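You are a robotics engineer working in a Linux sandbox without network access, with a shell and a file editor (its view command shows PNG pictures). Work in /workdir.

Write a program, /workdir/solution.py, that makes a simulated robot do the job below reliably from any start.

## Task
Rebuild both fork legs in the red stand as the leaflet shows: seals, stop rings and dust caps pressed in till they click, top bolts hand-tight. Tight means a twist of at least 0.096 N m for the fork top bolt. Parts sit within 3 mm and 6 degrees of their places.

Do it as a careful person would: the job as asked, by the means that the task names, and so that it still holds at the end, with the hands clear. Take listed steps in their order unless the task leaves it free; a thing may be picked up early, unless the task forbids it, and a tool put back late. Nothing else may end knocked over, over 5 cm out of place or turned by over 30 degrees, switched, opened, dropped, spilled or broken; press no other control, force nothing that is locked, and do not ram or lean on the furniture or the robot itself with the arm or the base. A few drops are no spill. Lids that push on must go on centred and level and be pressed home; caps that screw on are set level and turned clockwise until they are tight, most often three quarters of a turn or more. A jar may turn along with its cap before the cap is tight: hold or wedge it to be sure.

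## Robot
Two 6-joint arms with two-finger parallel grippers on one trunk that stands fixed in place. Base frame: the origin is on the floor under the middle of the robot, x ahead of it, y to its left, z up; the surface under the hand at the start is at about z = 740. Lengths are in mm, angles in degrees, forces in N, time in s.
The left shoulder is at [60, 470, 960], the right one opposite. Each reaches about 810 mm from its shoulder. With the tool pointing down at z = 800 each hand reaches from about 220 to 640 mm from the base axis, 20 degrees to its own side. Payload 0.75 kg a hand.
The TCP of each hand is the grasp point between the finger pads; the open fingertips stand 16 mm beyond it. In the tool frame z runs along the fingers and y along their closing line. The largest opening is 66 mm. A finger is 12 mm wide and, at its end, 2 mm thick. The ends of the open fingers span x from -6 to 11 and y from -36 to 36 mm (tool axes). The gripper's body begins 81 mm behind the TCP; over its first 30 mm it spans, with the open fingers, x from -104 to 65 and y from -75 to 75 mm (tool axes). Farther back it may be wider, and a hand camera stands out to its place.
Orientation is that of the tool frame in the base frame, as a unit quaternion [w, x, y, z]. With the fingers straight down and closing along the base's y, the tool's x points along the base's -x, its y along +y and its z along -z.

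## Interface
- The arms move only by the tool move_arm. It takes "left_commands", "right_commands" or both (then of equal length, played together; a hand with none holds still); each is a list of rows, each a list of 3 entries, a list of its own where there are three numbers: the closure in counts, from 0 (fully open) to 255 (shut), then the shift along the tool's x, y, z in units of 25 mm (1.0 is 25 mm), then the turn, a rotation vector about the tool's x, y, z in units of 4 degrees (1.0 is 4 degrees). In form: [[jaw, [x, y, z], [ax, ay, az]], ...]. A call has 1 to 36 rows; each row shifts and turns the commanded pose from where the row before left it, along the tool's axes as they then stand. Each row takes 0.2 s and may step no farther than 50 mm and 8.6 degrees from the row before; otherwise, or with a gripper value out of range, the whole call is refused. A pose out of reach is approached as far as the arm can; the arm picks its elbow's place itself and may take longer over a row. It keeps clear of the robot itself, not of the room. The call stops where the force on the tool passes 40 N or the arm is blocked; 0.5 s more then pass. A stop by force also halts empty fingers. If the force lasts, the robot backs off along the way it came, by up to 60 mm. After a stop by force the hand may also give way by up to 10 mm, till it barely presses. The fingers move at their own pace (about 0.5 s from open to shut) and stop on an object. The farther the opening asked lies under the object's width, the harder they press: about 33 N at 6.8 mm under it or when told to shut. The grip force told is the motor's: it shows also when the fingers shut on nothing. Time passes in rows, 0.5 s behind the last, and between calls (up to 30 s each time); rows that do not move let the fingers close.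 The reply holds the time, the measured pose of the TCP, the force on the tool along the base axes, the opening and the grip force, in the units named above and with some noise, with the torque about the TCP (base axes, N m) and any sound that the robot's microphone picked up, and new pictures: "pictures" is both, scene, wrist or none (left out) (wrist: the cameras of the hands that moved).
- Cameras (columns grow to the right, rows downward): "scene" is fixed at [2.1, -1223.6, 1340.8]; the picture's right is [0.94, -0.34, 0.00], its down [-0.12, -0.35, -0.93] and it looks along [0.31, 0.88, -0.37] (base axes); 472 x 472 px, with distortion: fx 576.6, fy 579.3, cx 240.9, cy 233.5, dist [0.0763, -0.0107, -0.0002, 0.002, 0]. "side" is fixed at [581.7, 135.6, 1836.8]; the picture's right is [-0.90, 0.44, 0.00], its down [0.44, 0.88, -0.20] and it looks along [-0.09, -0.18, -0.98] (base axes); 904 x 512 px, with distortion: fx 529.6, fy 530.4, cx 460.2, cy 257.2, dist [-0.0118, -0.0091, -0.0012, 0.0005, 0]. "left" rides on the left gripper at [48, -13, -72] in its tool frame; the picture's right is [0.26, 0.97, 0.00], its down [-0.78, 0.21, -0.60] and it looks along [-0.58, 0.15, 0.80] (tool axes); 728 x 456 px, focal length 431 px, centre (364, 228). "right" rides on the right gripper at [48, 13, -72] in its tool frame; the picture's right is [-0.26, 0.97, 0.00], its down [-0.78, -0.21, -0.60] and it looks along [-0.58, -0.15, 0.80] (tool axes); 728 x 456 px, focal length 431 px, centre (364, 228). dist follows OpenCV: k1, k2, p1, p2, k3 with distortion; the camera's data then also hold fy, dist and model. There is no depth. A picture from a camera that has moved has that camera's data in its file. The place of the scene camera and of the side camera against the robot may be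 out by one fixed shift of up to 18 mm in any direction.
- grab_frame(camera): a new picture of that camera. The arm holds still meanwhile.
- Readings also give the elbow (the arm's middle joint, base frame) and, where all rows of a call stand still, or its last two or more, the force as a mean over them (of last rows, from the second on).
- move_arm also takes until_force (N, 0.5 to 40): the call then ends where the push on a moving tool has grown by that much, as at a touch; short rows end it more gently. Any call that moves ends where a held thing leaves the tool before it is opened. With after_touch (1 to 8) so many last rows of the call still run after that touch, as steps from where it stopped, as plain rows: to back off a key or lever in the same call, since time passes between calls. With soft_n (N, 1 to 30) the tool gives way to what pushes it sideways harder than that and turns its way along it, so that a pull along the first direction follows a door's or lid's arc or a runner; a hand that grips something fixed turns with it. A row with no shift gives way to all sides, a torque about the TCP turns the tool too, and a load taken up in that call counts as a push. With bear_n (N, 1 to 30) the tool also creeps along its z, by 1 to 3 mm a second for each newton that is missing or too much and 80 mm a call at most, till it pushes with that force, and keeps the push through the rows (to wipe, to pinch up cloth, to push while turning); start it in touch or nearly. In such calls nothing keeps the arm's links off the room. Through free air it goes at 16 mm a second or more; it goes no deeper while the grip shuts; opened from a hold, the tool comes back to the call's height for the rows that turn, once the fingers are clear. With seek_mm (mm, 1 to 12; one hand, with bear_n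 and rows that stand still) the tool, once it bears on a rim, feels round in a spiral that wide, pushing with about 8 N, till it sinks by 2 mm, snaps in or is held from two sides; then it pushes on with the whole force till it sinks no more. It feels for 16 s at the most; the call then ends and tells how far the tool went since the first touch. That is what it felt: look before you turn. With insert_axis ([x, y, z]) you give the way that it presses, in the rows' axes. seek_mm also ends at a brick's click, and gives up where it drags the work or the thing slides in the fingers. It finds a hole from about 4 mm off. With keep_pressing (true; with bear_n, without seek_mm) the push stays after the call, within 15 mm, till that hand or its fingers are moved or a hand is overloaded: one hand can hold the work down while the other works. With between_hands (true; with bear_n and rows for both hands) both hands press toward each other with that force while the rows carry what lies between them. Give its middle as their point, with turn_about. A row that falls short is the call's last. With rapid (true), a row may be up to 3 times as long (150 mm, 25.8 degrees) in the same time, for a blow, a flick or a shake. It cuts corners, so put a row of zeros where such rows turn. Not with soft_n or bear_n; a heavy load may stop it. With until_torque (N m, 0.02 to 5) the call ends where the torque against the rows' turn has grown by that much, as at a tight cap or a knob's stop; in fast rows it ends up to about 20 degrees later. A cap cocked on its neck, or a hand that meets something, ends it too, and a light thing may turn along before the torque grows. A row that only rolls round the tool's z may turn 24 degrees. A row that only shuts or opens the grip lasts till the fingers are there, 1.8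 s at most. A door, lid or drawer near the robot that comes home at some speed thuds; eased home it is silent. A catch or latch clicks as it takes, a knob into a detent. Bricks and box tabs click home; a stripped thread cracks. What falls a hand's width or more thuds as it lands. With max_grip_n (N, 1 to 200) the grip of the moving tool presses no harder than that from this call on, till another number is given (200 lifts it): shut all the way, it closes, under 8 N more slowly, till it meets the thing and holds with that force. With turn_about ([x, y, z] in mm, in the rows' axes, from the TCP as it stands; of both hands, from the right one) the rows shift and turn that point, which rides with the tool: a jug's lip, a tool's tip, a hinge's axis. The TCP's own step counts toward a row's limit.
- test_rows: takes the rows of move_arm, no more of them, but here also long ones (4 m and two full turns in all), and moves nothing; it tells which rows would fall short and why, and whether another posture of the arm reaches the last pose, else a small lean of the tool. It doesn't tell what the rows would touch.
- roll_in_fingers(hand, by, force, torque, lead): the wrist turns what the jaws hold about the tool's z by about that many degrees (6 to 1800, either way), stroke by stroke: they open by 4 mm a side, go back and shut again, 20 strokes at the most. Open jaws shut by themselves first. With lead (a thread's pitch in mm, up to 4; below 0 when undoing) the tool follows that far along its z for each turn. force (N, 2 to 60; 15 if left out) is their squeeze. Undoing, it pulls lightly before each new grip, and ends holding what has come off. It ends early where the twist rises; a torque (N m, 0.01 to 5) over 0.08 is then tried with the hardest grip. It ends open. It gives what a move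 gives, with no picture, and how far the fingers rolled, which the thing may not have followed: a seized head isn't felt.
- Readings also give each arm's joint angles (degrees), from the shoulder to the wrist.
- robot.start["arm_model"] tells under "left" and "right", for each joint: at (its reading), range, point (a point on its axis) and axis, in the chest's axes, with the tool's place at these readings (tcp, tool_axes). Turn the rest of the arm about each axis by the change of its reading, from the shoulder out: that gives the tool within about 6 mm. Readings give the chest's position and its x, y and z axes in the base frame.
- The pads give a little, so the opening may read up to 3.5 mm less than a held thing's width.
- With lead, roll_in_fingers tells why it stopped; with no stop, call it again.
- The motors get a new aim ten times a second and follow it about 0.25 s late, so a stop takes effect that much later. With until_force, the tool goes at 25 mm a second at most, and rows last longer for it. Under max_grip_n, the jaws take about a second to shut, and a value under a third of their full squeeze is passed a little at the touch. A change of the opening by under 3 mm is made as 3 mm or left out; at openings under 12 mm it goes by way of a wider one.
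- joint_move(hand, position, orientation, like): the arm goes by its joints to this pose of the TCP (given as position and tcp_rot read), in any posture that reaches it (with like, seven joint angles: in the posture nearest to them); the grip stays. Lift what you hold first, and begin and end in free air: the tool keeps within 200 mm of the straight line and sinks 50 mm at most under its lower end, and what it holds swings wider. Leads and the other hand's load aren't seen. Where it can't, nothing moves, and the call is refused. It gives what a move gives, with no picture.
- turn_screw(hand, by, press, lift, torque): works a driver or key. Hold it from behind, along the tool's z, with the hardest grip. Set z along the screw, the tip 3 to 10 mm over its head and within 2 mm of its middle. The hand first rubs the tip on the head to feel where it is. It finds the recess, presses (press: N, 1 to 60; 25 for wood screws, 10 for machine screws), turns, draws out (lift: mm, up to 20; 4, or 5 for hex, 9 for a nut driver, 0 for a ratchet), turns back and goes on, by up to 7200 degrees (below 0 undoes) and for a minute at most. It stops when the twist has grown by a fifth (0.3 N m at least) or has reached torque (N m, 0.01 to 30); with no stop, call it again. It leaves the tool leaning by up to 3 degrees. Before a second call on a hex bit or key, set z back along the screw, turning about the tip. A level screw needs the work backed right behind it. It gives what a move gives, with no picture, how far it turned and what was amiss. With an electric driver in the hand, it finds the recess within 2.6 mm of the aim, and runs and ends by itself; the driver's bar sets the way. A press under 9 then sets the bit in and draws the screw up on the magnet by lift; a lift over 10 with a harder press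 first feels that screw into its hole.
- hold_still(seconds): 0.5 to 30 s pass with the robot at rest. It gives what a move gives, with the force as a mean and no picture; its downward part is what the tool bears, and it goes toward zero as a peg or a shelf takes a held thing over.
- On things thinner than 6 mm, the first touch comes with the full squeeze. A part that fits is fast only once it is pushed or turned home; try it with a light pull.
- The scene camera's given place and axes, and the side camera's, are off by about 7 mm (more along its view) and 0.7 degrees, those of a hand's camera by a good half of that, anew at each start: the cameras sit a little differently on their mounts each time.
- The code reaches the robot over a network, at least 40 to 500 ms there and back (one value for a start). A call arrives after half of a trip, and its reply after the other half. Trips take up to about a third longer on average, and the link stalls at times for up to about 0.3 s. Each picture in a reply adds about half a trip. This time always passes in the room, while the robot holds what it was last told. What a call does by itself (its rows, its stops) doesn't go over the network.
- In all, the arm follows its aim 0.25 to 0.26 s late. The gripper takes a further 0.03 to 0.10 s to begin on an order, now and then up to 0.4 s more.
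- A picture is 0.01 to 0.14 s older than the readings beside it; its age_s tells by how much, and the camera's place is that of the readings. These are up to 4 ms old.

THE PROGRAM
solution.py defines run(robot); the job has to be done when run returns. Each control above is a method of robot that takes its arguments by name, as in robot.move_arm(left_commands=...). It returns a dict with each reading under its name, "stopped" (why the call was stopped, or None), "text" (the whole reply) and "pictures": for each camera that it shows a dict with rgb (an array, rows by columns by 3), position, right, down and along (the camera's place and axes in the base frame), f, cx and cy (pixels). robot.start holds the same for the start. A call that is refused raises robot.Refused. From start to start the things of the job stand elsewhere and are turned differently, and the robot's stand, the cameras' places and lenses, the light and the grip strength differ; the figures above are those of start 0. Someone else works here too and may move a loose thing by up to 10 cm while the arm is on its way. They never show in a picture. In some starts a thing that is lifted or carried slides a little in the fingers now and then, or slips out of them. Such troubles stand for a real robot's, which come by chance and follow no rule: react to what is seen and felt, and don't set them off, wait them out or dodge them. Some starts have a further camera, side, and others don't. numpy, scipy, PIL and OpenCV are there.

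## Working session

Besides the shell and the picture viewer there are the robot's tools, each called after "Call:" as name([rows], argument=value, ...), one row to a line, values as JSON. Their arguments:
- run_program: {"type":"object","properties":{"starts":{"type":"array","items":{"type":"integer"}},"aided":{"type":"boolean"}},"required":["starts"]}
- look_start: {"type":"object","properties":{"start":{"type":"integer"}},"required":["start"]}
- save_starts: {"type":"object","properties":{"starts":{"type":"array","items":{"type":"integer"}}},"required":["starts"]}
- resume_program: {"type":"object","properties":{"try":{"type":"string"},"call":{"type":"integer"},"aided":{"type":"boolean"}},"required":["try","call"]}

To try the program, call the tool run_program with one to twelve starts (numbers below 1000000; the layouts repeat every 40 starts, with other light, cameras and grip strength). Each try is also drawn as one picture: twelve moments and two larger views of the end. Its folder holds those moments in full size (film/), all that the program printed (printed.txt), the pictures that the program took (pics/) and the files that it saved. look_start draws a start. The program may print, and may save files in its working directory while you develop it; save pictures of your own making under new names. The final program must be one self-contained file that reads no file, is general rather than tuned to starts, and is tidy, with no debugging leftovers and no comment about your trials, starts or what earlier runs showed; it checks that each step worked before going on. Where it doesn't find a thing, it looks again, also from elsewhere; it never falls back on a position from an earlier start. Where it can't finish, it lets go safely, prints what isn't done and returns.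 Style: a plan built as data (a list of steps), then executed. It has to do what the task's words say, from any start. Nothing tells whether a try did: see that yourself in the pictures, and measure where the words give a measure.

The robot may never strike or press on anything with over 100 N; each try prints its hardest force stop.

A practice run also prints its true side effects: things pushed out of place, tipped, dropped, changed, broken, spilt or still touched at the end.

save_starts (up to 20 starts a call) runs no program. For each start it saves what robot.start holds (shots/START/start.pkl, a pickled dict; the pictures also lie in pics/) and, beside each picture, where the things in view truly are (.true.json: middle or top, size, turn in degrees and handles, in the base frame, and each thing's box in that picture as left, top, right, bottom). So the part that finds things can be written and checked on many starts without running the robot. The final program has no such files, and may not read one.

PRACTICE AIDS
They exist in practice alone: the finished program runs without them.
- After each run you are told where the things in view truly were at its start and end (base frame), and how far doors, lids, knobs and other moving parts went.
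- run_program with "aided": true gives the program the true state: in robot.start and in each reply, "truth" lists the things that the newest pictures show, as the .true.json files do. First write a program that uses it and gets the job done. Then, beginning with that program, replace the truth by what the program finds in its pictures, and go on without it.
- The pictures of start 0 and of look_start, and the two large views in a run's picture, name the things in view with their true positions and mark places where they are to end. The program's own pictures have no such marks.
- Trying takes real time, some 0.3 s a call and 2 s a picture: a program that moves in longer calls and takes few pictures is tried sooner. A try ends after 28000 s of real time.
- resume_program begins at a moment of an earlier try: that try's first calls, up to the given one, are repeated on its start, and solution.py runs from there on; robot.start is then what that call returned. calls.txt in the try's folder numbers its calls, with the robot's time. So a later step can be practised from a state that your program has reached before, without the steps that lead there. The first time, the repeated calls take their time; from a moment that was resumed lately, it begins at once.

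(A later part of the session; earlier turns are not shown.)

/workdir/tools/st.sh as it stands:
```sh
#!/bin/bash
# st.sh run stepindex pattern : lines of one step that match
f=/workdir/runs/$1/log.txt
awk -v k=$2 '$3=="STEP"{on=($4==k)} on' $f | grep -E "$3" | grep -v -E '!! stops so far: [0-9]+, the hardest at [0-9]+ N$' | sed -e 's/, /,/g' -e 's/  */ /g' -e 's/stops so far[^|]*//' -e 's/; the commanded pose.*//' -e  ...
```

```bash
cd /workdir; cat src/70_fetching.py src/80_plan.py
```

```text
# ---------------------------------------------------------------------------------------------------- fetching parts

STOCK = dict({kind: 2 for kind in HANDLING}, driver=1)
SURE, SEEN = 0.6, 0.45
SURE_OF = {"ring": 0.45, "damper": 0.52, "spring": 0.55, "spacer": 0.68}
TABLE_LOW, TABLE_HIGH = np.array([230.0, -620]), np.array([760.0, 530])
PINCH = frame([2.0, 0, 8])
PAD_GIVE = 0.35
SKEWS, RELAY_COST = (0, 20, -20, 40, -40), 9.0
# How far a part is tipped and how high it is over the floor when it is let go, from the best way to the last resort.
RELEASES = ((0, 0), (7, 0), (14, 1), (24, 4), (40, 15))


def spread_of(arm):
    """How far the held part may have shifted and turned about the pinch."""
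    lean = HANDLING[arm.held.kind].lean
    return np.array([2.0, 0.5, 2.0, lean, 6.0, lean])


def squeeze_of(arm):
    """How the fingers, whose pads give a little, make a held rubber ring oval, as a stretch of its own frame."""
    if not HANDLING[arm.held.kind].gap:
        return np.eye(3)
    across = unit(arm.held.pose[1, :3] * [1, 1, 0])
    width = arm.gap + PAD_GIVE * arm.grip_force
    return np.eye(3) - max(0.0, 1 - width / (2 * arm.held.shape.radius)) * np.outer(across, across)


class Porter(Crew):
    """Knows where the loose parts lie, and takes them up and puts them down."""

    def __init__(self, robot):
        super().__init__(robot)
        self.fitted, self.driver_home = set(), None

    def missing(self, kind):
        held = [arm.held for arm in self.arms.values() if arm.held]
        return (STOCK[kind] - sum(part.kind == kind for part in self.room.parts + held)
                - sum((hand, kind) in self.fitted for hand in HANDS))

    def note(self, fits):
        """Notes the surest of some sightings (part, by how much it is surer than need be), as far as parts are missing."""
        for part, surplus in sorted(fits, key=lambda fit: -fit[1]):
            if surplus > 0 and self.missing(part.kind) > 0 and not taken(part.place, self.room.parts):
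                self.room.parts.append(part)

    def census(self, views, kinds, low=TABLE_LOW, high=TABLE_HIGH):
        """Notes the missing parts of these kinds that the views show, at their homes or anywhere else."""
        for home in self.room.homes:
            if home.kind in kinds and not taken(home.place, self.room.parts):
                others = bodies_near(home.place, self.room.parts)
                part, sureness = refit(best_views(views, home.pose, others), home.kind, home.pose, others, 1.0, 0.5)
                self.note([(Part(home.kind, home.pose) if norm(part.place - home.place) < 2.5 else part, sureness - SEEN)])
        self.note([(part, sureness - SURE_OF.get(kind, SURE)) for kind in kinds if self.missing(kind) > 0
                   for part, sureness in spot(views, kind, low, high, self.room.parts)])

    def take_stock(self):
        """Finds the kit and all its loose parts."""
        views = [view for arm in self.arms.values() for view in self.survey(arm)]
        self.room.parts = [part for part in self.room.parts if part.place[2] > RIM - 30]
        self.census(views, STOCK)
        for kind in STOCK:
            self.search(kind)

    def search(self, kind, around=None):
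        """Looks for the missing parts of a kind, first round a place and then all over the table."""
        cells = floor_cells(TABLE_LOW + 30, TABLE_HIGH - 30)
        apart = norm((cells - (DRIVER_HOME if around is None else around))[:, :2])
        for radius, distance in ((125, 270), (300, 320), (900, 360))[2 * (around is None):]:
            for arm in sorted(self.arms.values(), key=lambda arm: norm(cells[apart.argmin()] - arm.base)):
                own = cells[(apart < radius) & (cells[:, 1] * SIDE[arm.hand] > -70)]
                if self.missing(kind) <= 0 or len(own) < 10:
                    continue
                self.park(arm.other)
                self.unanchor(arm)
                views, margin = [], 25 + SHAPES[kind].top
                for view in self.sweep(arm, own, distance):
                    views.append(view)
                    self.census(views, [kind], own[:, :2].min(0) - margin, own[:, :2].max(0) + margin)
                    if self.missing(kind) <= 0:
                        break

    def sight(self, arm, part):
        """Looks at a part from near by and corrects its pose. A part that is not there any more counts as lost."""
        view, = self.look(arm)
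        tubes = [Part("tube", frame(LEG[hand] + Z * (TUBE_TOP - SHAPES["tube"].top))) for hand in HANDS
                 if (hand, "tube") in self.fitted]
        others = bodies_near(part.place, tubes + [other for other in self.room.parts if other is not part])
        if view.shows(carry(part.pose, circle(part.shape.radius / 2)), others).mean() < 0.25 and part.kind != "tube":
            return
        level = abs(part.pose[2, 2]) > 0.996 or (abs(part.pose[2, 2]) < 0.02 and part.kind in HOLDERS)
        found, sureness = refit([view], part.kind, part.pose, others, 2.0, 0.7 if level else 4.0, (26, 9, 4, 2))
        if sureness < SEEN:
            self.mislay(arm, part, "the %s is not where it was" % part.kind)
        part.pose = found.pose

    def mislay(self, arm, part, why):
        """Takes a loose part for lost, so that it is looked for anew."""
        self.room.parts.remove(part)
        arm.lost = part
        raise Trouble(why)

    def approach(self, arm, part, wish):
        """Brings the open hand before a part and looks at it. Gives the best pick, if there is one."""
        for attempt in range(5):
            pick, expected = plan_pick(arm, part, wish), part.pose
            if np.isinf(pick.cost):
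                return None
            arm.jaw = jaw_for(pick.gap)
            arm.shunned.append(arm.joints_for(part.pose @ pick.grasp))
            if arm.travel_to_any([arm.joints_for(drawn_back(part.pose @ pick.grasp, ENTRY))]):
                self.sight(arm, part)
                knuckle = carry(pick.grasp, -Z * 22)
                if norm(carry(part.pose, knuckle) - carry(expected, knuckle)) < 4 + 2 * attempt:
                    return pick
                arm.shunned.pop()
        return None

    def take(self, arm, part, wish):
        """Picks a part up in the best way, which is shunned from then on if it fails. Tells whether there is a way at all."""
        self.park(arm.other)
        self.unanchor(arm)
        pick = self.approach(arm, part, wish)
        if pick is None:
            return False
        arm.glide(drawn_back(part.pose @ pick.grasp, HOVER), 12)
        self.sight(arm, part)
        goal = part.pose @ pick.grasp
        tips = carry(goal, finger_balls(pick.gap)[:, :3])
        grazing = self.room.distance(tips, [part] + [(hand, part.kind) for hand in HANDS]).min() < 1.0
        goal = shifted(goal, Z * 2 * grazing)
        arm.glide(shifted(drawn_back(goal, 1), Z), 7)
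        arm.settle(goal, PINCH[:3, 3], 0.8, 1.2, 10, height=0.6)
        if grazing:
            arm.dip(PINCH[:3, 3], 4)
        self.grip(arm, part)
        arm.rise(45)
        self.find_in_hand(arm, self.look(arm))
        arm.shunned.pop()
        self.room.homes = [home for home in self.room.homes if norm(home.place - part.place) > 10]
        return True

    def grip(self, arm, part):
        """Shuts the fingers on a part, which draws its axis into their middle plane."""
        handling, pose = HANDLING[part.kind], inverse(arm.pose) @ part.pose
        if handling.either_end and pose[2, 2] > 0:
            pose = pose @ UPSIDE_DOWN
        if part.kind == "driver" and self.driver_home is None:
            self.driver_home = part.pose if part.pose[2, 2] > 0.99 else frame(DRIVER_HOME)
        middle, axis = pose[:3, 3], pose[:3, 2]
        pinched = middle + axis * ((PINCH[:3, 3] - middle) @ axis)
        straight = frame(pinched * [1, 0, 1], turn_onto(axis, axis * [1, 0, 1]))
        self.room.parts.remove(part)
        arm.held = Part(part.kind, straight @ shifted(pose, -pinched))
        if part.kind in SOFT:
            arm.set_gap(handling.width + 1.5, 2, max_grip_n=handling.force)
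        arm.set_gap(handling.gap, 3, max_grip_n=handling.force)
        if arm.gap > handling.width if handling.gap else not arm.feels_held():
            arm.lose()

    def find_in_hand(self, arm, views, others=()):
        """Measures how the held part sits in the fingers, also when it has swung or slid in them. Tells whether it is seen."""
        kind, tool = arm.held.kind, views[0].tool
        pivot = tool @ PINCH

        def fitted(guess):
            pose, share, count = fit_body(views, arm.held.shape, guess, spread_of(arm), pivot, others, (25, 8, 4, 2),
                                          squeeze_of(arm))
            return (0.6 * share + 0.4 * likeness(views, kind, pose, others)) * (count > 15), share, pose

        sureness, share, pose = fitted(tool @ arm.held.pose)
        if sureness < 0.62:
            guesses = [shifted(pivot @ frame(np.zeros(3), about(1, swing)) @ inverse(PINCH) @ arm.held.pose, -Z * slide)
                       for slide in (0, 5, 10) for swing in (0, 7, -7, 15, -15, 28, -28) if slide or swing]
            guesses.sort(key=lambda guess: -likeness(views, kind, guess, others))
            best = max(map(fitted, guesses[:2]), key=lambda fit: fit[0])
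            if best[0] > max(0.55 if others else 0.42, sureness + 0.08) and best[1] > share:
                sureness, _, pose = best
        if not arm.feels_held() and (sureness < 0.4 or not HANDLING[kind].gap):
            arm.lose()
        if sureness > 0.35:
            arm.held.pose = inverse(tool) @ pose
        return sureness > 0.35

    def let_go(self, arm):
        """Opens the fingers and takes the hand away. Gives the part as it was at that moment."""
        part, arm.held = Part(arm.held.kind, arm.pose @ arm.held.pose), None
        arm.set_gap(release_gap(part.kind), 2)
        self.room.parts.append(part)
        arm.clear_off()
        return part

    def rests(self, arm, kind):
        """Poses in which a part can be laid aside on an arm's half of the tray: in its holder, or where there is most room."""
        if kind in HOLDERS and not taken(holder_pose(kind, arm.hand)[:3, 3], self.room.parts):
            return [holder_pose(kind, arm.hand)]
        cells = floor_cells((320, 40), (540, 340)) * [1, SIDE[arm.hand], 1]
        around = np.array([circle(radius, 0, 20) for radius in range(0, 70, 5)])
        room = np.cumprod((self.room.distance(cells[:, None, None] + around) > 5.5).all(2), 1).sum(1)
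        spots = [cells[np.argmax(room - norm(cells[:, :2] - [x, y * SIDE[arm.hand]]) / 40)] for x, y in ((420, 250), (340, 70))]
        return [shifted(pose, np.r_[spot[:2], TRAY]) for spot in spots for pose in attitudes(kind) if pose[2, 2] > -0.5]

    def shared_rests(self, arm, kind):
        """Upright poses on the strip of table in front of the tray, which both arms reach."""
        shape = SHAPES[kind]
        spots = [np.array([TRAY_LOW[0] - shape.radius - 2, y * SIDE[arm.hand], TABLE]) for y in (60, 110) if shape.length < 30]
        return [frame(spot - Z * shape.bottom) for spot in spots
                if not any(taken(point, self.room.parts) for point in spot + circle(shape.radius + 8))]

    @staticmethod
    def leant(arm, poses, lean):
        """Poses of the held part, tipped so that the fingers point more steeply down, and no lower than they were."""
        tools = poses @ inverse(arm.held.pose)
        headings = about(2, np.degrees(np.arctan2(tools[..., 1, 2], tools[..., 0, 2])))
        tipped = frame(poses[..., :3, 3], headings @ about(1, lean) @ np.swapaxes(headings, -1, -2) @ poses[..., :3, :3])
        outline = carry(inverse(arm.held.pose), arm.load[:, :3])
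        sunk = (poses[..., 2, :3] @ outline.T).min(-1) - (tipped[..., 2, :3] @ outline.T).min(-1)
        return shifted(tipped, Z * np.maximum(sunk, 0)[..., None])

    def set_down(self, arm, rests):
        """Puts the held part down at the handiest of some poses, tipped only if it must be, and looks whether it stays."""
        kind, angles = arm.held.kind, np.arange(-180, 180, 6)
        self.park(arm.other)
        self.unanchor(arm)
        resting = np.array([turned_about(rest, angles) for rest in rests]).reshape(-1, 4, 4)
        given = np.tile(np.abs(angles) / 4 * (kind == "driver"), len(rests)) + 3 * (resting[:, 2, 2] < 0.5)
        poses = np.array([shifted(self.leant(arm, resting, lean), Z * drop) for lean, drop in RELEASES])
        tools, posts = poses @ inverse(arm.held.pose), [(hand, kind) for hand in HANDS if kind in THIN]
        cost = pose_costs(arm, [tools, shifted(tools, Z * 45)], release_gap(kind), posts, -4.0,
                          given=given + np.sum(RELEASES, 1)[:, None])
        if np.isinf(cost.min()):
            raise Trouble("the %s hand finds no way to put the %s down" % (arm.hand, kind))
        best = np.unravel_index(cost.argmin(), cost.shape)
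        if not arm.travel_to_any([arm.joints_for(shifted(tools[best], Z * 45))]):
            raise Trouble("the %s hand cannot get to where it would put the %s down" % (arm.hand, kind))
        self.find_in_hand(arm, self.look(arm))
        goal = poses[best] @ inverse(arm.held.pose)
        goal = shifted(goal, Z * max(0.0, -1 - self.room.distance(carry(goal, finger_balls(arm.gap)[:, :3]), posts).min()))
        arm.glide(shifted(goal, Z * 6))
        arm.settle(goal, arm.held.place, 1.0, 1.5, 5, hover=(2.5, 9))
        for _ in range(2):
            if arm.above(goal, arm.held.place) > 1.5:
                arm.dip(arm.held.place, arm.above(goal, arm.held.place) + 1)
        part = self.let_go(arm)
        part.pose = resting[best[1]]
        self.room.homes.append(Part(kind, part.pose))
        self.sight(arm, part)

    def put_aside(self, arm):
        """Puts the driver back where it stood, and any other part where it can be taken up anew."""
        if arm.held.kind == "driver":
            self.set_down(arm, [self.driver_home])
            self.driver_home = None
        else:
            self.set_down(arm, self.rests(arm, arm.held.kind))

    def relays(self, arm, part, wish):
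        """The ways to move a part, with either hand and in any grasp, to where the arm can take it as it wishes."""
        grasps = grasps_of(part.kind, ALL_TILTS)[0]
        rests = self.rests(arm, part.kind) + self.shared_rests(arm, part.kind)
        handy = np.array([plan_pick(arm, Part(part.kind, rest), wish).cost for rest in rests])
        skews = SKEWS if part.shape.length < 30 and abs(part.pose[2, 2]) < 0.5 else SKEWS[:1]
        for porter in (arm, arm.other):
            reach = [plan_pick(porter, part, Wish(grasps, np.zeros(len(grasps)), skew)).cost for skew in skews]
            for k in np.flatnonzero(np.isfinite(handy + min(reach))):
                carrying = Wish(grasps, set_down_costs(porter, part.kind, grasps, rests[k]), skews[np.argmin(reach)])
                yield handy[k] + plan_pick(porter, part, carrying).cost + RELAY_COST, porter, carrying, rests[k]

    def make_handy(self, arm, part, wish):
        """Moves a part to a better place first where that costs less than to take it as it lies. Gives the part."""
        direct = plan_pick(arm, part, wish).cost
        if np.isinf(direct) or (part.shape.length < 30 and direct > wish.costs.min() + 2 * RELAY_COST):
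            for cost, porter, carrying, rest in sorted(self.relays(arm, part, wish), key=lambda relay: relay[0])[:4]:
                if cost < direct and self.take(porter, part, carrying):
                    self.set_down(porter, [rest])
                    return self.room.parts[-1]
        return part

    def fetch(self, arm, kind, spot):
        """Takes up a part so that the arm can then hold it upright at a spot."""
        for hand in self.arms.values():
            if hand.held and (hand is not arm or hand.held.kind != kind):
                self.put_aside(hand)
        if arm.held:
            return
        grasps, costs = grasps_of(kind)
        wish = Wish(grasps, costs + set_down_costs(arm, kind, grasps_of(kind, swung=True)[0], frame(spot)))
        if not any(part.kind == kind for part in self.room.parts):
            self.search(kind)
        parts = [part for part in self.room.parts if part.kind == kind]
        if not parts:
            raise Trouble("no %s is to be seen" % kind)
        part = self.make_handy(arm, max(parts, key=lambda part: part.place[1] * SIDE[arm.hand] + 1000 * (part.place[2] > 900)), wish)
        if not self.take(arm, part, wish):
            self.mislay(arm, part, "the %s hand finds no way to take the %s" % (arm.hand, kind))
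# ---------------------------------------------------------------------------------------------------- the plan

@dataclass(frozen=True)
class Step:
    leg: str
    kind: str
    actions: tuple
    words: str


LEAFLET = (
    ("washer", (Mechanic.put_in,), "washer into the mouth"),
    ("seal", (Mechanic.put_in, Mechanic.drive_home), "oil seal pressed till it clicks"),
    ("ring", (Mechanic.put_in, Mechanic.drive_home), "stop ring pressed till it clicks"),
    ("tube", (Mechanic.put_in,), "tube in, gold end down"),
    ("cap", (Mechanic.put_in, Mechanic.press_cap), "dust cap over the tube and pressed home"),
    ("damper", (Mechanic.put_in,), "damper into the tube, head up"),
    ("spring", (Mechanic.put_in,), "spring into the tube"),
    ("spacer", (Mechanic.put_in,), "spacer onto the spring"),
    ("bolt", (Mechanic.put_in, Mechanic.screw_tight), "top bolt hand-tight"),
)
TRIES, TRY_WITH_NEW_SURVEY = 9, 4


def make_plan(mechanic):
    """Both legs in the leaflet's order, first the one that lies farther from the arm that helps with it."""
    legs = sorted(HANDS, key=lambda hand: -norm((LEG[hand] - mechanic.arms[hand].other.base)[:2]))
    return [Step(leg, kind, actions, "%s leg, %s" % (leg, words)) for leg in legs for kind, actions, words in LEAFLET]


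def recover(mechanic):
    """Brings both hands into free air after a trouble, and finds what has been lost."""
    for arm in mechanic.arms.values():
        arm.claims = []
        if arm.held and mechanic.off_centre(arm) < 15:
            mechanic.lift_out(arm, 25)
        elif arm.held and arm.clearance(arm.q)[0] < TRAVEL_ROOM:
            arm.rise(30, 6)
        elif arm.clearance(arm.q)[0] < TRAVEL_ROOM:
            arm.set_gap(min(FULL_GAP, max(arm.gap + 10, 34)), 2)
            arm.clear_off()
    for arm in mechanic.arms.values():
        if arm.lost:
            mechanic.trace(arm)


def attempt(mechanic, words, actions, *arguments):
    """Carries some actions out, and tries again after a trouble. Tells whether they are done."""
    for count in range(TRIES):
        try:
            if count:
                recover(mechanic)
            if count == TRY_WITH_NEW_SURVEY and arguments:
                empty_hands(mechanic)
                mechanic.take_stock()
            for action in actions:
                action(mechanic, *arguments)
            return True
        except Trouble as trouble:
            print("%s: %s" % (words, trouble))
    return False


def empty_hands(mechanic):
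    recover(mechanic)
    for arm in mechanic.arms.values():
        if arm.held:
            mechanic.put_aside(arm)


def open_hands(mechanic):
    """The last resort for a part that cannot be put aside: it is lowered onto what lies under it."""
    for arm in mechanic.arms.values():
        if arm.held:
            for _ in range(8):
                arm.dip(np.zeros(3), np.clip(arm.clearance(arm.q)[0] - 2, 0, 60))
            mechanic.let_go(arm)


def park_arms(mechanic):
    for arm in mechanic.arms.values():
        mechanic.park(arm)


def run(robot):
    mechanic = Mechanic(robot)
    ready = attempt(mechanic, "finding the parts", (Mechanic.take_stock,))
    undone = []
    for step in make_plan(mechanic):
        if not ready or any(other.leg == step.leg for other in undone):
            undone.append(step)
        elif not attempt(mechanic, step.words, step.actions, step.leg, step.kind):
            undone.append(step)
            if not attempt(mechanic, "putting things aside", (empty_hands,)):
                attempt(mechanic, "letting go", (open_hands,))
    attempt(mechanic, "taking the hands away", (park_arms,))
    for step in undone:
        print("not done:", step.words)
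```

```bash
cd /workdir; for k in 130 142 147 149 151 153 155 156 158 159; do echo "== $k"; awk '$3=="STEP"{printf "%s:%s ", $4, int($1)} END{print ""}' runs/060_start$k/log.txt; sort runs/060_start$k/printed.txt | grep -v '^not done' | uniq -c | cut -c1-140; done; head -5 runs/060_start149/log.txt
```

```text
== 130
0:81 1:110 2:197 9:955 10:1010 11:1107 12:1201 13:1267 
      8 right leg, stop ring pressed till it clicks: the right hand finds no way to take the ring
      1 right leg, stop ring pressed till it clicks: the ring is no longer in the right hand
== 142
0:70 1:97 2:187 3:261 4:301 5:394 6:427 7:458 9:559 10:694 
      1 left leg, oil seal pressed till it clicks: the left hand's views of the tray do not agree
      7 left leg, oil seal pressed till it clicks: the seal does not click
      1 left leg, oil seal pressed till it clicks: the seal is no longer in the left hand
      4 putting things aside: the right arm does not get on
      2 putting things aside: the right arm was stopped in row 5 (right hand): the force on the tool passed its limit at 40 N (the readings 
      2 putting things aside: the right arm was stopped in row 6 (right hand): the force on the tool passed its limit at 40 N (the readings 
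      1 putting things aside: the right arm was stopped in row 7 (right hand): the force on the tool passed its limit at 40 N (the readings 
      1 right leg, spacer onto the spring: the right arm was stopped in row 11 (right hand): the force on the tool passed its limit at 40 N 
      2 right leg, spacer onto the spring: the right arm was stopped in row 5 (right hand): the force on the tool passed its limit at 40 N (
      4 right leg, spacer onto the spring: the right arm was stopped in row 6 (right hand): the force on the tool passed its limit at 40 N (
      1 right leg, spacer onto the spring: the right arm was stopped in row 7 (right hand): the force on the tool passed its limit at 40 N (
      1 right leg, spacer onto the spring: the spacer has not gone into its place
== 147
0:94 1:118 2:189 3:262 4:293 5:404 6:437 7:472 8:497 9:735 10:768 11:854 12:919 13:957 14:1015 15:1048 16:1096 17:1134 
      1 right leg, dust cap over the tube and pressed home: the cap has not gone into its place
      1 right leg, top bolt hand-tight: the bolt is not where it was
== 149
0:84 1:115 2:195 3:264 4:303 5:357 6:385 7:427 9:618 10:647 11:741 12:881 13:919 14:979 15:1008 16:1049 17:1091 
      1 right leg, spacer onto the spring: the spacer has not gone into its place
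      4 right leg, spacer onto the spring: the spacer is no longer in the right hand
      4 right leg, spacer onto the spring: the spacer is not where it was
== 151
0:64 1:92 2:173 3:252 4:289 5:367 6:396 7:430 8:462 9:615 10:643 11:725 12:788 13:825 14:894 15:927 16:961 17:1001 
      6 left leg, top bolt hand-tight: the bolt is not seen on the tube
      1 right leg, stop ring pressed till it clicks: the ring is no longer in the right hand
== 153
0:68 1:99 2:166 3:245 4:294 5:373 6:406 7:448 8:501 9:721 10:747 11:828 12:898 13:928 14:1019 15:1050 16:1087 17:1244 
      1 left leg, spacer onto the spring: the spacer has not gone into its place
      1 left leg, spacer onto the spring: the spacer is no longer in the left hand
      1 right leg, dust cap over the tube and pressed home: the cap has not gone into its place
      1 right leg, spacer onto the spring: the spacer does not go into its mouth
      1 right leg, spacer onto the spring: the spacer has not gone into its place
      1 right leg, spacer onto the spring: the spacer is no longer in the right hand
      1 right leg, top bolt hand-tight: the bolt is no longer in the right hand
      2 right leg, top bolt hand-tight: the bolt is not seen on the tube
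== 155
0:69 1:93 2:198 3:276 4:310 5:385 6:416 7:458 8:494 9:761 10:794 11:900 12:977 13:1017 14:1083 15:1114 16:1153 17:1209 
      1 left leg, spacer onto the spring: the spacer has not gone into its place
      1 left leg, spacer onto the spring: the spacer is no longer in the left hand
== 156
0:59 1:87 2:171 3:240 4:273 5:384 6:411 7:446 8:476 9:561 10:590 11:661 
      1 left leg, oil seal pressed till it clicks: the left arm was kept from its way
      7 left leg, stop ring pressed till it clicks: no ring is to be seen
      1 left leg, stop ring pressed till it clicks: the ring is no longer in the left hand
      1 left leg, stop ring pressed till it clicks: the ring is not where it was
      9 right leg, top bolt hand-tight: the right hand finds no way to take the bolt
== 158
0:67 1:92 2:171 3:242 4:276 5:339 6:366 7:403 8:572 9:913 10:950 11:1300 
      2 left leg, oil seal pressed till it clicks: the seal does not click
      1 left leg, stop ring pressed till it clicks: the ring does not click
      1 right leg, spacer onto the spring: the left hand's views of the tray do not agree
      2 right leg, spacer onto the spring: the spacer has not gone into its place
      2 right leg, spacer onto the spring: the spacer is no longer in the right hand
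      1 right leg, top bolt hand-tight: the bolt does not go into its mouth
      1 right leg, top bolt hand-tight: the bolt is not seen on the tube
== 159
0:72 1:99 2:177 3:270 4:329 5:398 6:427 7:463 8:512 9:743 10:773 11:878 12:965 13:1000 14:1050 15:1081 16:1118 17:1148 
      1 left leg, oil seal pressed till it clicks: the seal is not where it was
      1 left leg, spacer onto the spring: the spacer has not gone into its place
      1 left leg, spacer onto the spring: the spacer is no longer in the left hand
   0      0  > take_stock 
   1      4     travel right -> None | q [-1, -25, 95, 1, 75, 0] gap 66.1/0.1 F [4, -1, 5] miss [-0.9, -0.0, 0.1, 0.9, -0.1, -0.4]
   4     17     travel left -> None | q [-48, 15, 68, -8, 79, -66] gap 66.1/0.0 F [4, -6, 3] miss [0.2, -0.3, 0.0, -0.3, -0.0, 0.0]
   6     23     travel left -> None | q [-33, 35, 55, -20, 93, -36] gap 66.1/0.1 F [8, -5, 2] miss [0.2, 0.2, -0.1, -0.4, 0.2, 0.1]
   8     32     travel left -> None | q [-20, 8, 100, 12, 56, 99] gap 66.1/0.0 F [2, 1, -1] miss [0.2, 0.0, 0.2, -0.6, -0.3, 0.4]
```

```bash
cd /workdir; cat exp/devlog.py
```

```text
# ---- dev wrapper: logging, checkpoints, resume
import pickle,time,os,functools,traceback,copy,io
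np.set_printoptions(precision=2,suppress=True,linewidth=200)
LOG=open('log.txt','w'); STATE=dict(n=0,t=0,views=0,depth=0,truth=None); RECORD=open('record.pkl','wb'); T0=time.time()
def log(*a): print('%4d %6.0f'%(STATE['n'],STATE['t']),'  '*STATE['depth'],*a,file=LOG,flush=True)
class Spy:
    def __init__(s,robot): s.robot=robot; s.start=robot.start; s.Refused=robot.Refused
    def move_arm(s,**kw):
        r=s.robot.move_arm(**kw); STATE['n']+=1; STATE['t']=r['time_s']
        if r.get('truth'): STATE['truth']=r['truth']['things'] if isinstance(r['truth'],dict) else r['truth']
        extra=[l for l in r['text'].split('\n') if not l.startswith(('left_','right_','time_s','chest','left joints','right joints','truth','stops so far'))]
        STATE['last']={k:v for k,v in r.items() if 'torque' in k}
        if extra: log('!!',' | '.join(extra)[:200])
        if STATE['t']>CAP: log('TIME CAP'); raise Finished
        return r
def brief(x):
    if isinstance(x,Arm): return x.hand
    if isinstance(x,View): return 'v%d'%x.id
    if isinstance(x,Part): return '%s@%s'%(x.kind,brief(x.pose))
    if isinstance(x,Shape): return next((k for k,v in SHAPES.items() if v is x),'shape')
    if isinstance(x,Pick): return 'cost %.1f gap %.0f'%(x.cost,x.gap)+('' if x.grasp is None else ' tilt %.0f roll %d'%(angle_between(x.grasp[:3,2],-Z),180*(x.grasp[2,0]>0)))
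    if isinstance(x,np.ndarray):
        if x.shape==(4,4): return '%s^%s'%(x[:3,3].round(1).tolist(),(x[:3,2]*57.3).round(1).tolist())
        return str(x.round(1).tolist()) if x.size<7 else '..'
    if isinstance(x,(float,np.floating)): return '%.2f'%x
    if isinstance(x,(list,tuple)): return '('+' '.join(brief(y) for y in x)+')' if len(x)<5 else '..'
    return str(x)[:24]
def truth_of(kind,place):
    T=[(np.array(t['centre'])-STATE.get('kit',0),t) for t in STATE['truth'] or [] if kind in t['name'].split()]
    if not T: return ''
    c,t=min(T,key=lambda t:norm(t[0]-place)); return 'TRUE %s tilt %s yaw %s'%(c.tolist(),t['tilt'],t['yaw']) if norm(c-place)<40 else 'TRUE far'
def arm_state(a):
    s='| q %s gap %.1f/%.1f F %s'%(a.q.round().astype(int).tolist(),a.gap,a.grip_force,np.round(a.force).astype(int).tolist())
    if a.held: p=a.pose@a.held.pose; s+=' held %s'%brief(p)
    return s
def wrap(owner,name,args=slice(1,None),enter=False,after=None):
    f=owner[name] if isinstance(owner,dict) else getattr(owner,name)
    @functools.wraps(f)
    def g(*a,**k):
        if STATE.get('quiet'): return f(*a,**k)
        head=name+' '+' '.join(brief(x) for x in a[args]); n=STATE['n']
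        if enter: log('>',head)
        STATE['depth']+=enter
        try: r=f(*a,**k)
        finally: STATE['depth']-=enter
        if not enter or r is not None or after: log('<' if enter else '',name if enter else head,'->',brief(r),after(a,r,n) if after else '')
        return r
    owner.__setitem__(name,g) if isinstance(owner,dict) else setattr(owner,name,g)
_init=View.__init__
def init(s,arm,p):
    _init(s,arm,p); s.id=STATE['views']; STATE['views']+=1
    pickle.dump(dict(id=s.id,n=STATE['n'],hand=arm.hand,q=s.q,gap=s.gap,other_q=s.other_q,other_gap=s.other_gap,camera=s.camera,mount=getattr(arm,'mount'),other_tool=arm.other.pose,
        held=arm.held and (arm.held.kind,arm.held.pose.copy()),truth=STATE['truth'],kit=STATE.get('kit'),png=cv2.imencode('.webp',s.rgb,[cv2.IMWRITE_WEBP_QUALITY,97])[1]),RECORD); RECORD.flush()
View.__init__=init
G=globals()
wrap(Arm,'travel',slice(0,1),after=lambda a,r,n:arm_state(a[0])+' miss %s'%(a[0].q-a[1]).round(1).tolist())
wrap(Arm,'glide',slice(0,1),after=lambda a,r,n:'miss %s '%brief(a[0].pose[:3,3]-a[1][:3,3])+arm_state(a[0]))
wrap(Arm,'settle',slice(0,1),after=lambda a,r,n:'%d calls, miss %s'%(STATE['n']-n,brief(a[0].miss(a[1],a[2],a[0].above(a[1],a[2])>2)[:3]))+' above %.1f'%a[0].above(a[1],a[2]))
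wrap(Arm,'rise',slice(0,2),after=lambda a,r,n:arm_state(a[0]))
wrap(Arm,'fold_in',slice(0,1),True,after=lambda a,r,n:arm_state(a[0]))
wrap(Arm,'set_gap',slice(0,2),after=lambda a,r,n:'gap %.1f force %.1f'%(a[0].gap,a[0].grip_force))
wrap(Arm,'dip',slice(2,3),after=lambda a,r,n:'point %s '%brief(carry(a[0].pose,a[1]))+arm_state(a[0]))
_follow=Arm.follow; NUDGES=open('nudges.pkl','wb')
def follow(s,path,touching=False,**k):
    d=dict(n=STATE['n'],hand=s.hand,q0=s.q.copy(),goal=path[-1].copy(),prev=(path[-2] if len(path)>1 else s.q).copy(),rows=len(path),sag=s.sag+SAG_GROWTH*s.strain(path[-1]),slack=s.slack+PLAY_GROWTH*s.strain(path[-1]),heading=s.heading.copy(),aim0=np.copy(s.aim),touching=touching,held=s.held and s.held.kind)
    try: return _follow(s,path,touching,**k)
    finally: d.update(q1=s.q.copy(),force=s.force); pickle.dump(d,NUDGES); NUDGES.flush()
Arm.follow=follow
_push=Arm.push
def push(s,point,forces):
    play=s.play; seen=[]
    def spy(*a,**k):
        r=play(*a,**k); seen.append('%s z%.1f'%(np.round(s.force).astype(int).tolist(),carry(s.pose,point)[2])); return r
    s.play=spy
    try: return _push(s,point,forces)
    finally: del s.play; log('push',*seen)
Arm.push=push
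_fit=fit_body
def fit_body(views,shape,pose,*a,**k):
    r=_fit(views,shape,pose,*a,**k)
    if not STATE.get('quiet'): log('   fit',brief(views),brief(shape),'moved',brief(r[0][:3,3]-pose[:3,3]),'turn %.1f'%norm(turn_vector(r[0][:3,:3]@pose[:3,:3].T)),'share %.2f'%r[1],r[2])
    return r
wrap(G,'refit',slice(0,2),after=lambda a,r,n:truth_of(a[1],r[0].place))
wrap(G,'plan_pick',slice(0,2)); wrap(G,'best_fit',slice(0,2),after=lambda a,r,n:truth_of(a[1],r[0].place))
_spot=spot
def spot(views,kind,*a):
    STATE['quiet']=True
    try: r=_spot(views,kind,*a)
    finally: STATE['quiet']=False
    log('spot',kind,len(views),[brief(x) for x in r if x[1]>.4]); return r
def held_truth(a,r,n):
    arm=a[1][0] if isinstance(a[1],list) else a[1]
    if not arm.held: return ''
    p=arm.pose@arm.held.pose; return 'held %s tip %s %s bases %s'%(brief(p),brief(carry(p,Z*arm.held.shape.bottom)),truth_of(arm.held.kind,p[:3,3]),' '.join(brief(x.base-SHOULDER[x.hand]-a[0].calibrations[x.hand].x[6:9]) for x in (arm,arm.other)))
wrap(Mechanic,'gauge',slice(1,2),True,held_truth); wrap(Mechanic,'find_in_hand',slice(1,2),False,held_truth)
for name in 'search take set_down make_handy bring_over centre enter lower slip_on lead_in inspect trace find_cap start_thread hold_tube tamp take_stock press_cap'.split(): wrap(Mechanic,name,slice(1,3),True)
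for name in 'plan_strokes'.split(): wrap(Mechanic,name,slice(1,3))
wrap(Mechanic,'measure_bolt',slice(1,2),after=lambda a,r,n:'yaw %.0f '%np.degrees(np.arctan2(r[1,0],r[0,0]))+truth_of('bolt',r[:3,3]))
wrap(Mechanic,'swing',slice(1,2),after=lambda a,r,n:'heading %.0f gap %.1f tq %s helper gap %.1f'%(heading_of(a[1].pose),a[1].gap,STATE['last'][a[1].hand+'_torque'],a[1].other.gap))
wrap(G,'recover',slice(0,0),True)
_print=print
def print(*a,**k):
    _print(*a,**k)
    if 'file' not in k: log('PRINT',*a)
class Saver(pickle.Pickler):
    def persistent_id(s,o):
        if isinstance(o,Spy): return 'robot'
        if isinstance(o,type) and o.__name__ in G and G[o.__name__] is o and o.__module__==Arm.__module__: return 'class '+o.__name__
        if isinstance(o,View): return 'none'
def checkpoint(m,index):
    Saver(open('state%d.pkl'%index,'wb')).dump((m,STATE)); log('CHECKPOINT',index,'call',STATE['n'],'real %.0f cpu %.0f'%(time.time()-T0,time.process_time()))
_attempt=attempt; _make_plan=make_plan; _Mechanic=Mechanic
class Finished(BaseException): pass
def attempt(m,words,actions,*step):
    if not step: return True if RESUME and 'finding' in words else _attempt(m,words,actions)
    index=STATE['plan'].index(step)
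    if index<FIRST or step[1] in SKIP: return True
    checkpoint(m,index)
    if index>LAST: raise Finished
    log('STEP',index,*step); r=_attempt(m,words,actions,*step); log('DONE' if r else 'FAILED',index,*step); return r
def make_plan(m):
    plan=_make_plan(m); STATE['plan']=[(s.leg,s.kind) for s in plan]
    for h,c in m.calibrations.items(): log('calibration',h,c.x)
    log('parts',*[brief(p) for p in m.room.parts if p.kind not in HOLDERS],{k:m.missing(k) for k in STOCK if m.missing(k)}); return plan
_run=run
def run(robot):
    spy=Spy(robot)
    if robot.start.get('truth'):
        T=robot.start['truth']; T=T['things'] if isinstance(T,dict) else T
        for t in T:
            if t['name']=='chrome fork tube' and t['centre'][2]<775 and not RESUME: STATE['kit']=np.array(t['centre'])-[564,225 if t['centre'][1]>0 else -225,768]
    if RESUME:
        class Loader(pickle.Unpickler):
            def persistent_load(s,i): return spy if i=='robot' else None if i=='none' else G[i[6:]]
        m,st=Loader(open('/workdir/runs/%s/state%d.pkl'%(RESUME,FIRST),'rb')).load(); STATE.update(st)
        for c in m.calibrations.values(): c.views=[]
        G['Mechanic']=lambda r:m
    try: _run(spy)
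    except Finished: pass
    except BaseException: log(traceback.format_exc()); raise
    log('END real %.0f cpu %.0f'%(time.time()-T0,time.process_time()))
```

```bash
cd /workdir; W=190 tools/st.sh 060_start149 7 'PRINT|refit|best_fit|enter|lower|dip|set_gap|inspect|trace|!!|< gauge|take|spot' | head -70
```

```text
427  > take right spacer@[463.1,-259,760.9]^[0.3,-0.5]
431  refit (v161) spacer -> (spacer@[463.5,-258.7,761.1]^[-0.6,-0] 0.89) TRUE [463,-259,762] tilt 0
433  refit (v162) spacer -> (spacer@[463.5,-258.2,761.5]^[-0.6,-0.1] 0.90) TRUE [463,-259,762] tilt 0
436  set_gap right 0.00 gap 18.6 force 28.9
438  < take -> True
441  < gauge -> True held [463.3,-58.3,1104.2]^[0,0.7] tip [463.3,-58.4,1091.3] TRUE [463,-58,1103] tilt 1
443  < gauge -> True held [464.1,-58.2,1086.4]^[0,0.3] tip [464.1,-58.3,1073.4] TRUE [464,-58,1086] tilt 1
450  < gauge -> True held [464.7,-61,1087.2]^[0.1,0.6] tip [464.6,-61.1,1074.2] TRUE [465,-60,1087] tilt 1
455  < gauge -> True held [464,-60.9,1086.2]^[0.4,0.5] tip [464,-61,1073.2] TRUE [464,-60,1086] tilt 1
455  > enter (right left) 0.00
456  dip 13.65 point [466.2,-59.4,1065.3] gap 18.6/29.2 F [-5,-3,-3] held [466.4,-59.2,1078.3]^[0.7,0.8]
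457  dip 4 point [466.1,-59.6,1063.2] gap 18.6/28.7 F [10,6,6] held [466.3,-59.3,1076.2]^[0.9,1.1]
460  < gauge -> True held [465.5,-59.7,1075.6]^[1.2,1] tip [465.3,-60,1062.6] TRUE [466,-59,1074] tilt 2
460  < enter -> True
460  > lower right
461  < lower -> True
462  set_gap right 31 gap 30.8 force 0.1
463  > trace right
463  > inspect right spacer@[465.3,-60.6,1067.5]^[-0.3,0.1]
465  refit (v174 v175) spacer -> (spacer@[464.3,-61.2,1066.4]^[-27.2,10.2,49.4] 0.61) TRUE [465,-60,1039] tilt 0
465  refit (v174 v175) spacer -> (spacer@[466.4,-62.8,1062.7]^[-28.2,22.2,44.7] 0.63) TRUE [465,-60,1039] tilt 0
465  refit (v174 v175) spacer -> (spacer@[462,-62.5,1062]^[-2.7,16.9,54.7] 0.57) TRUE [465,-60,1039] tilt 0
465  best_fit (v174 v175) spacer -> (spacer@[466.4,-62.8,1062.7]^[-28.2,22.2,44.7] 0.63) TRUE [465,-60,1039] tilt 0
465  < inspect -> True
465  PRINT right leg,spacer onto the spring: the spacer has not gone into its place
465  > take right spacer@[466.4,-62.8,1062.7]^[-28.2,22.2,44.7]
469  refit (v176) spacer -> (spacer@[466.9,-64.7,1064.2]^[-27,21.4,45.8] 0.60) TRUE [465,-60,1039] tilt 0
471  refit (v177) spacer -> (spacer@[467.5,-65.4,1063.8]^[-26.3,20.4,46.7] 0.56) TRUE [465,-60,1039] tilt 0
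476  set_gap right 0.00 gap 2.3 force 29.3
476  PRINT right leg,spacer onto the spring: the spacer is no longer in the right hand
477  set_gap right 34 gap 33.8 force 0
478  > trace right
478  > inspect right spacer@[465.3,-64.1,1063.2]^[-25.9,20.4,46.9]
480  refit (v178) spacer -> (spacer@[464.4,-65.4,1066.5]^[-9.4,-6.6,56.1] 0.59) TRUE [465,-59,1039] tilt 0
480  refit (v178) spacer -> (spacer@[465.9,-63.8,1064.2]^[-15.8,-7.1,54.6] 0.61) TRUE [465,-59,1039] tilt 0
480  refit (v178) spacer -> (spacer@[464.6,-64.7,1062.5]^[-11.2,16,53.9] 0.61) TRUE [465,-59,1039] tilt 0
480  best_fit (v178) spacer -> (spacer@[464.6,-64.7,1062.5]^[-11.2,16,53.9] 0.61) TRUE [465,-59,1039] tilt 0
480  < inspect -> True
480  > take right spacer@[464.6,-64.7,1062.5]^[-11.2,16,53.9]
482  refit (v179) spacer -> (spacer@[464.2,-70.2,1063.6]^[-7.8,18.2,53.8] 0.40) TRUE [465,-59,1039] tilt 0
482  PRINT right leg,spacer onto the spring: the spacer is not where it was
482  > trace right
482  > inspect right spacer@[464.6,-64.7,1062.5]^[-11.2,16,53.9]
484  refit (v180) spacer -> (spacer@[466.3,-65.3,1064.2]^[-16,24,49.5] 0.64) TRUE [465,-59,1039] tilt 0
484  refit (v180) spacer -> (spacer@[465.6,-65.3,1066.8]^[-8,-9.8,55.9] 0.59) TRUE [465,-59,1039] tilt 0
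484  refit (v180) spacer -> (spacer@[467.7,-65.1,1066]^[-19,-6.5,53.7] 0.61) TRUE [465,-59,1039] tilt 0
484  best_fit (v180) spacer -> (spacer@[466.3,-65.3,1064.2]^[-16,24,49.5] 0.64) TRUE [465,-59,1039] tilt 0
484  < inspect -> True
484  > take right spacer@[466.3,-65.3,1064.2]^[-16,24,49.5]
486  refit (v181) spacer -> (spacer@[467.2,-65.7,1063]^[-12.7,25.5,49.7] 0.56) TRUE [465,-59,1039] tilt 0
488  refit (v182) spacer -> (spacer@[466.3,-65.2,1063.6]^[-13.2,29.5,47.3] 0.50) TRUE [465,-59,1039] tilt 0
491  set_gap right 0.00 gap 3.4 force 29.5
491  PRINT right leg,spacer onto the spring: the spacer is no longer in the right hand
492  set_gap right 34 gap 33.4 force 0.1
493  > trace right
493  > inspect right spacer@[463.5,-63.1,1065.6]^[-13.4,29.4,47.3]
495  refit (v183) spacer -> (spacer@[468.3,-64.4,1066.9]^[-37.6,8.4,42.4] 0.63) TRUE [465,-60,1039] tilt 0
495  refit (v183) spacer -> (spacer@[463.3,-66.6,1066.5]^[5.4,-4.8,56.9] 0.56) TRUE [465,-60,1039] tilt 0
495  refit (v183) spacer -> (spacer@[464.3,-67.7,1066.8]^[-2,17.8,54.4] 0.61) TRUE [465,-60,1039] tilt 0
495  best_fit (v183) spacer -> (spacer@[468.3,-64.4,1066.9]^[-37.6,8.4,42.4] 0.63) TRUE [465,-60,1039] tilt 0
495  < inspect -> True
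495  > take_stock
569  refit (v188 v185 v203) washer -> (washer@[326.9,135.4,764.8]^[-0.1,-0.5] 0.84) TRUE [327,135,764] tilt 0
569  refit (v189 v185 v186) ring -> (ring@[327.3,270,764.8]^[0,0.1] 0.76) TRUE [327,270,764] tilt 0
569  refit (v185 v188 v186) damper -> (damper@[393.6,180,761.4]^[0,57.3,0.2] 0.76) TRUE [393,180,761] tilt 90
569  refit (v187 v193 v185) spring -> (spring@[503.6,200.3,764.6]^[-0,57.3,0] 0.83) TRUE [504,200,764] tilt 90
569  refit (v193 v187 v185) tube -> (tube@[563.7,225.7,768.3]^[0,57.3,0] 0.81) TRUE [564,225,768] tilt 90
569  refit (v192 v188 v203) driver -> (driver@[335.4,-0.1,780.6]^[0.4,-0.3] 0.91)
569  spot seal 18 ['(seal@[451.1,175.1,755]^[1.2,0.3] 0.78)','(seal@[327.2,347.8,754.8]^[2.9,2.3] 0.48)','(seal@[327.4,-270.2,756.4]^[-4.6,-7.1,56.7] 0.40)']
569  spot cap 18 ['(cap@[323.1,348,758.1]^[0.1,0.3] 0.82)','(cap@[451,175.3,758.1]^[-0.2,1.8] 0.57)']
```

```bash
cd /workdir; W=190 tools/st.sh 060_start155 7 'PRINT|refit|best_fit|enter|lower|dip|set_gap|inspect|trace|!!|< gauge|take|spot' | head -50
```

```text
458  > take right spacer@[382.1,-309,761.7]^[-0.2,-0.1]
462  refit (v175) spacer -> (spacer@[381.7,-308.7,761.5]^[-0.8,-0.3] 0.87) TRUE [384,-309,762] tilt 0
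464  refit (v176) spacer -> (spacer@[381.6,-308.9,761.8]^[-0.8,-0.2] 0.89) TRUE [384,-309,762] tilt 0
468  set_gap right 0.00 gap 18.6 force 32.8
470  < take -> True
473  < gauge -> True held [463.5,-60.7,1107.6]^[-0.3,0.2] tip [463.6,-60.7,1094.6] TRUE [466,-61,1107] tilt 1
475  < gauge -> True held [464.2,-59.8,1089.9]^[-0.2,0.4] tip [464.2,-59.9,1076.9] TRUE [466,-60,1089] tilt 1
482  < gauge -> True held [464.4,-60.2,1086.6]^[-0.1,0.2] tip [464.4,-60.3,1073.6] TRUE [467,-60,1086] tilt 1
487  < gauge -> True held [464.3,-60.7,1083.5]^[0.2,0.5] tip [464.2,-60.8,1070.5] TRUE [467,-61,1083] tilt 1
487  > enter (right left) 0.00
488  dip 11.04 point [465.1,-58.5,1056.9] gap 18.6/32.2 F [-8,-9,-8] held [465.4,-58.3,1069.8]^[1.2,1.2]
489  < gauge -> True held [465.4,-58.7,1070.7]^[1.4,1] tip [465.1,-58.9,1057.7] TRUE [468,-59,1070] tilt 2
489  < enter -> True
489  > lower right
490  < lower -> True
491  set_gap right 31 gap 30.6 force 0.1
492  > trace right
492  > inspect right spacer@[465.2,-58.8,1069]^[0.1,-0.2]
494  refit (v188 v189) spacer -> (spacer@[467.2,-62.8,1061.3]^[-20.7,29.4,44.6] 0.56) TRUE [466,-61,1039] tilt 0
494  refit (v188 v189) spacer -> (spacer@[465.2,-61.8,1056.7]^[-4.9,24.7,51.5] 0.59) TRUE [466,-61,1039] tilt 0
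494  refit (v188 v189) spacer -> (spacer@[462.7,-61.5,1059]^[16.7,-1.4,54.8] 0.58) TRUE [466,-61,1039] tilt 0
494  best_fit (v188 v189) spacer -> (spacer@[465.2,-61.8,1056.7]^[-4.9,24.7,51.5] 0.59) TRUE [466,-61,1039] tilt 0
494  refit (v188) spacer -> (spacer@[464,-61.1,1038.2]^[0.6,2.1] 0.49) TRUE [466,-61,1039] tilt 0
494  < inspect -> True
```

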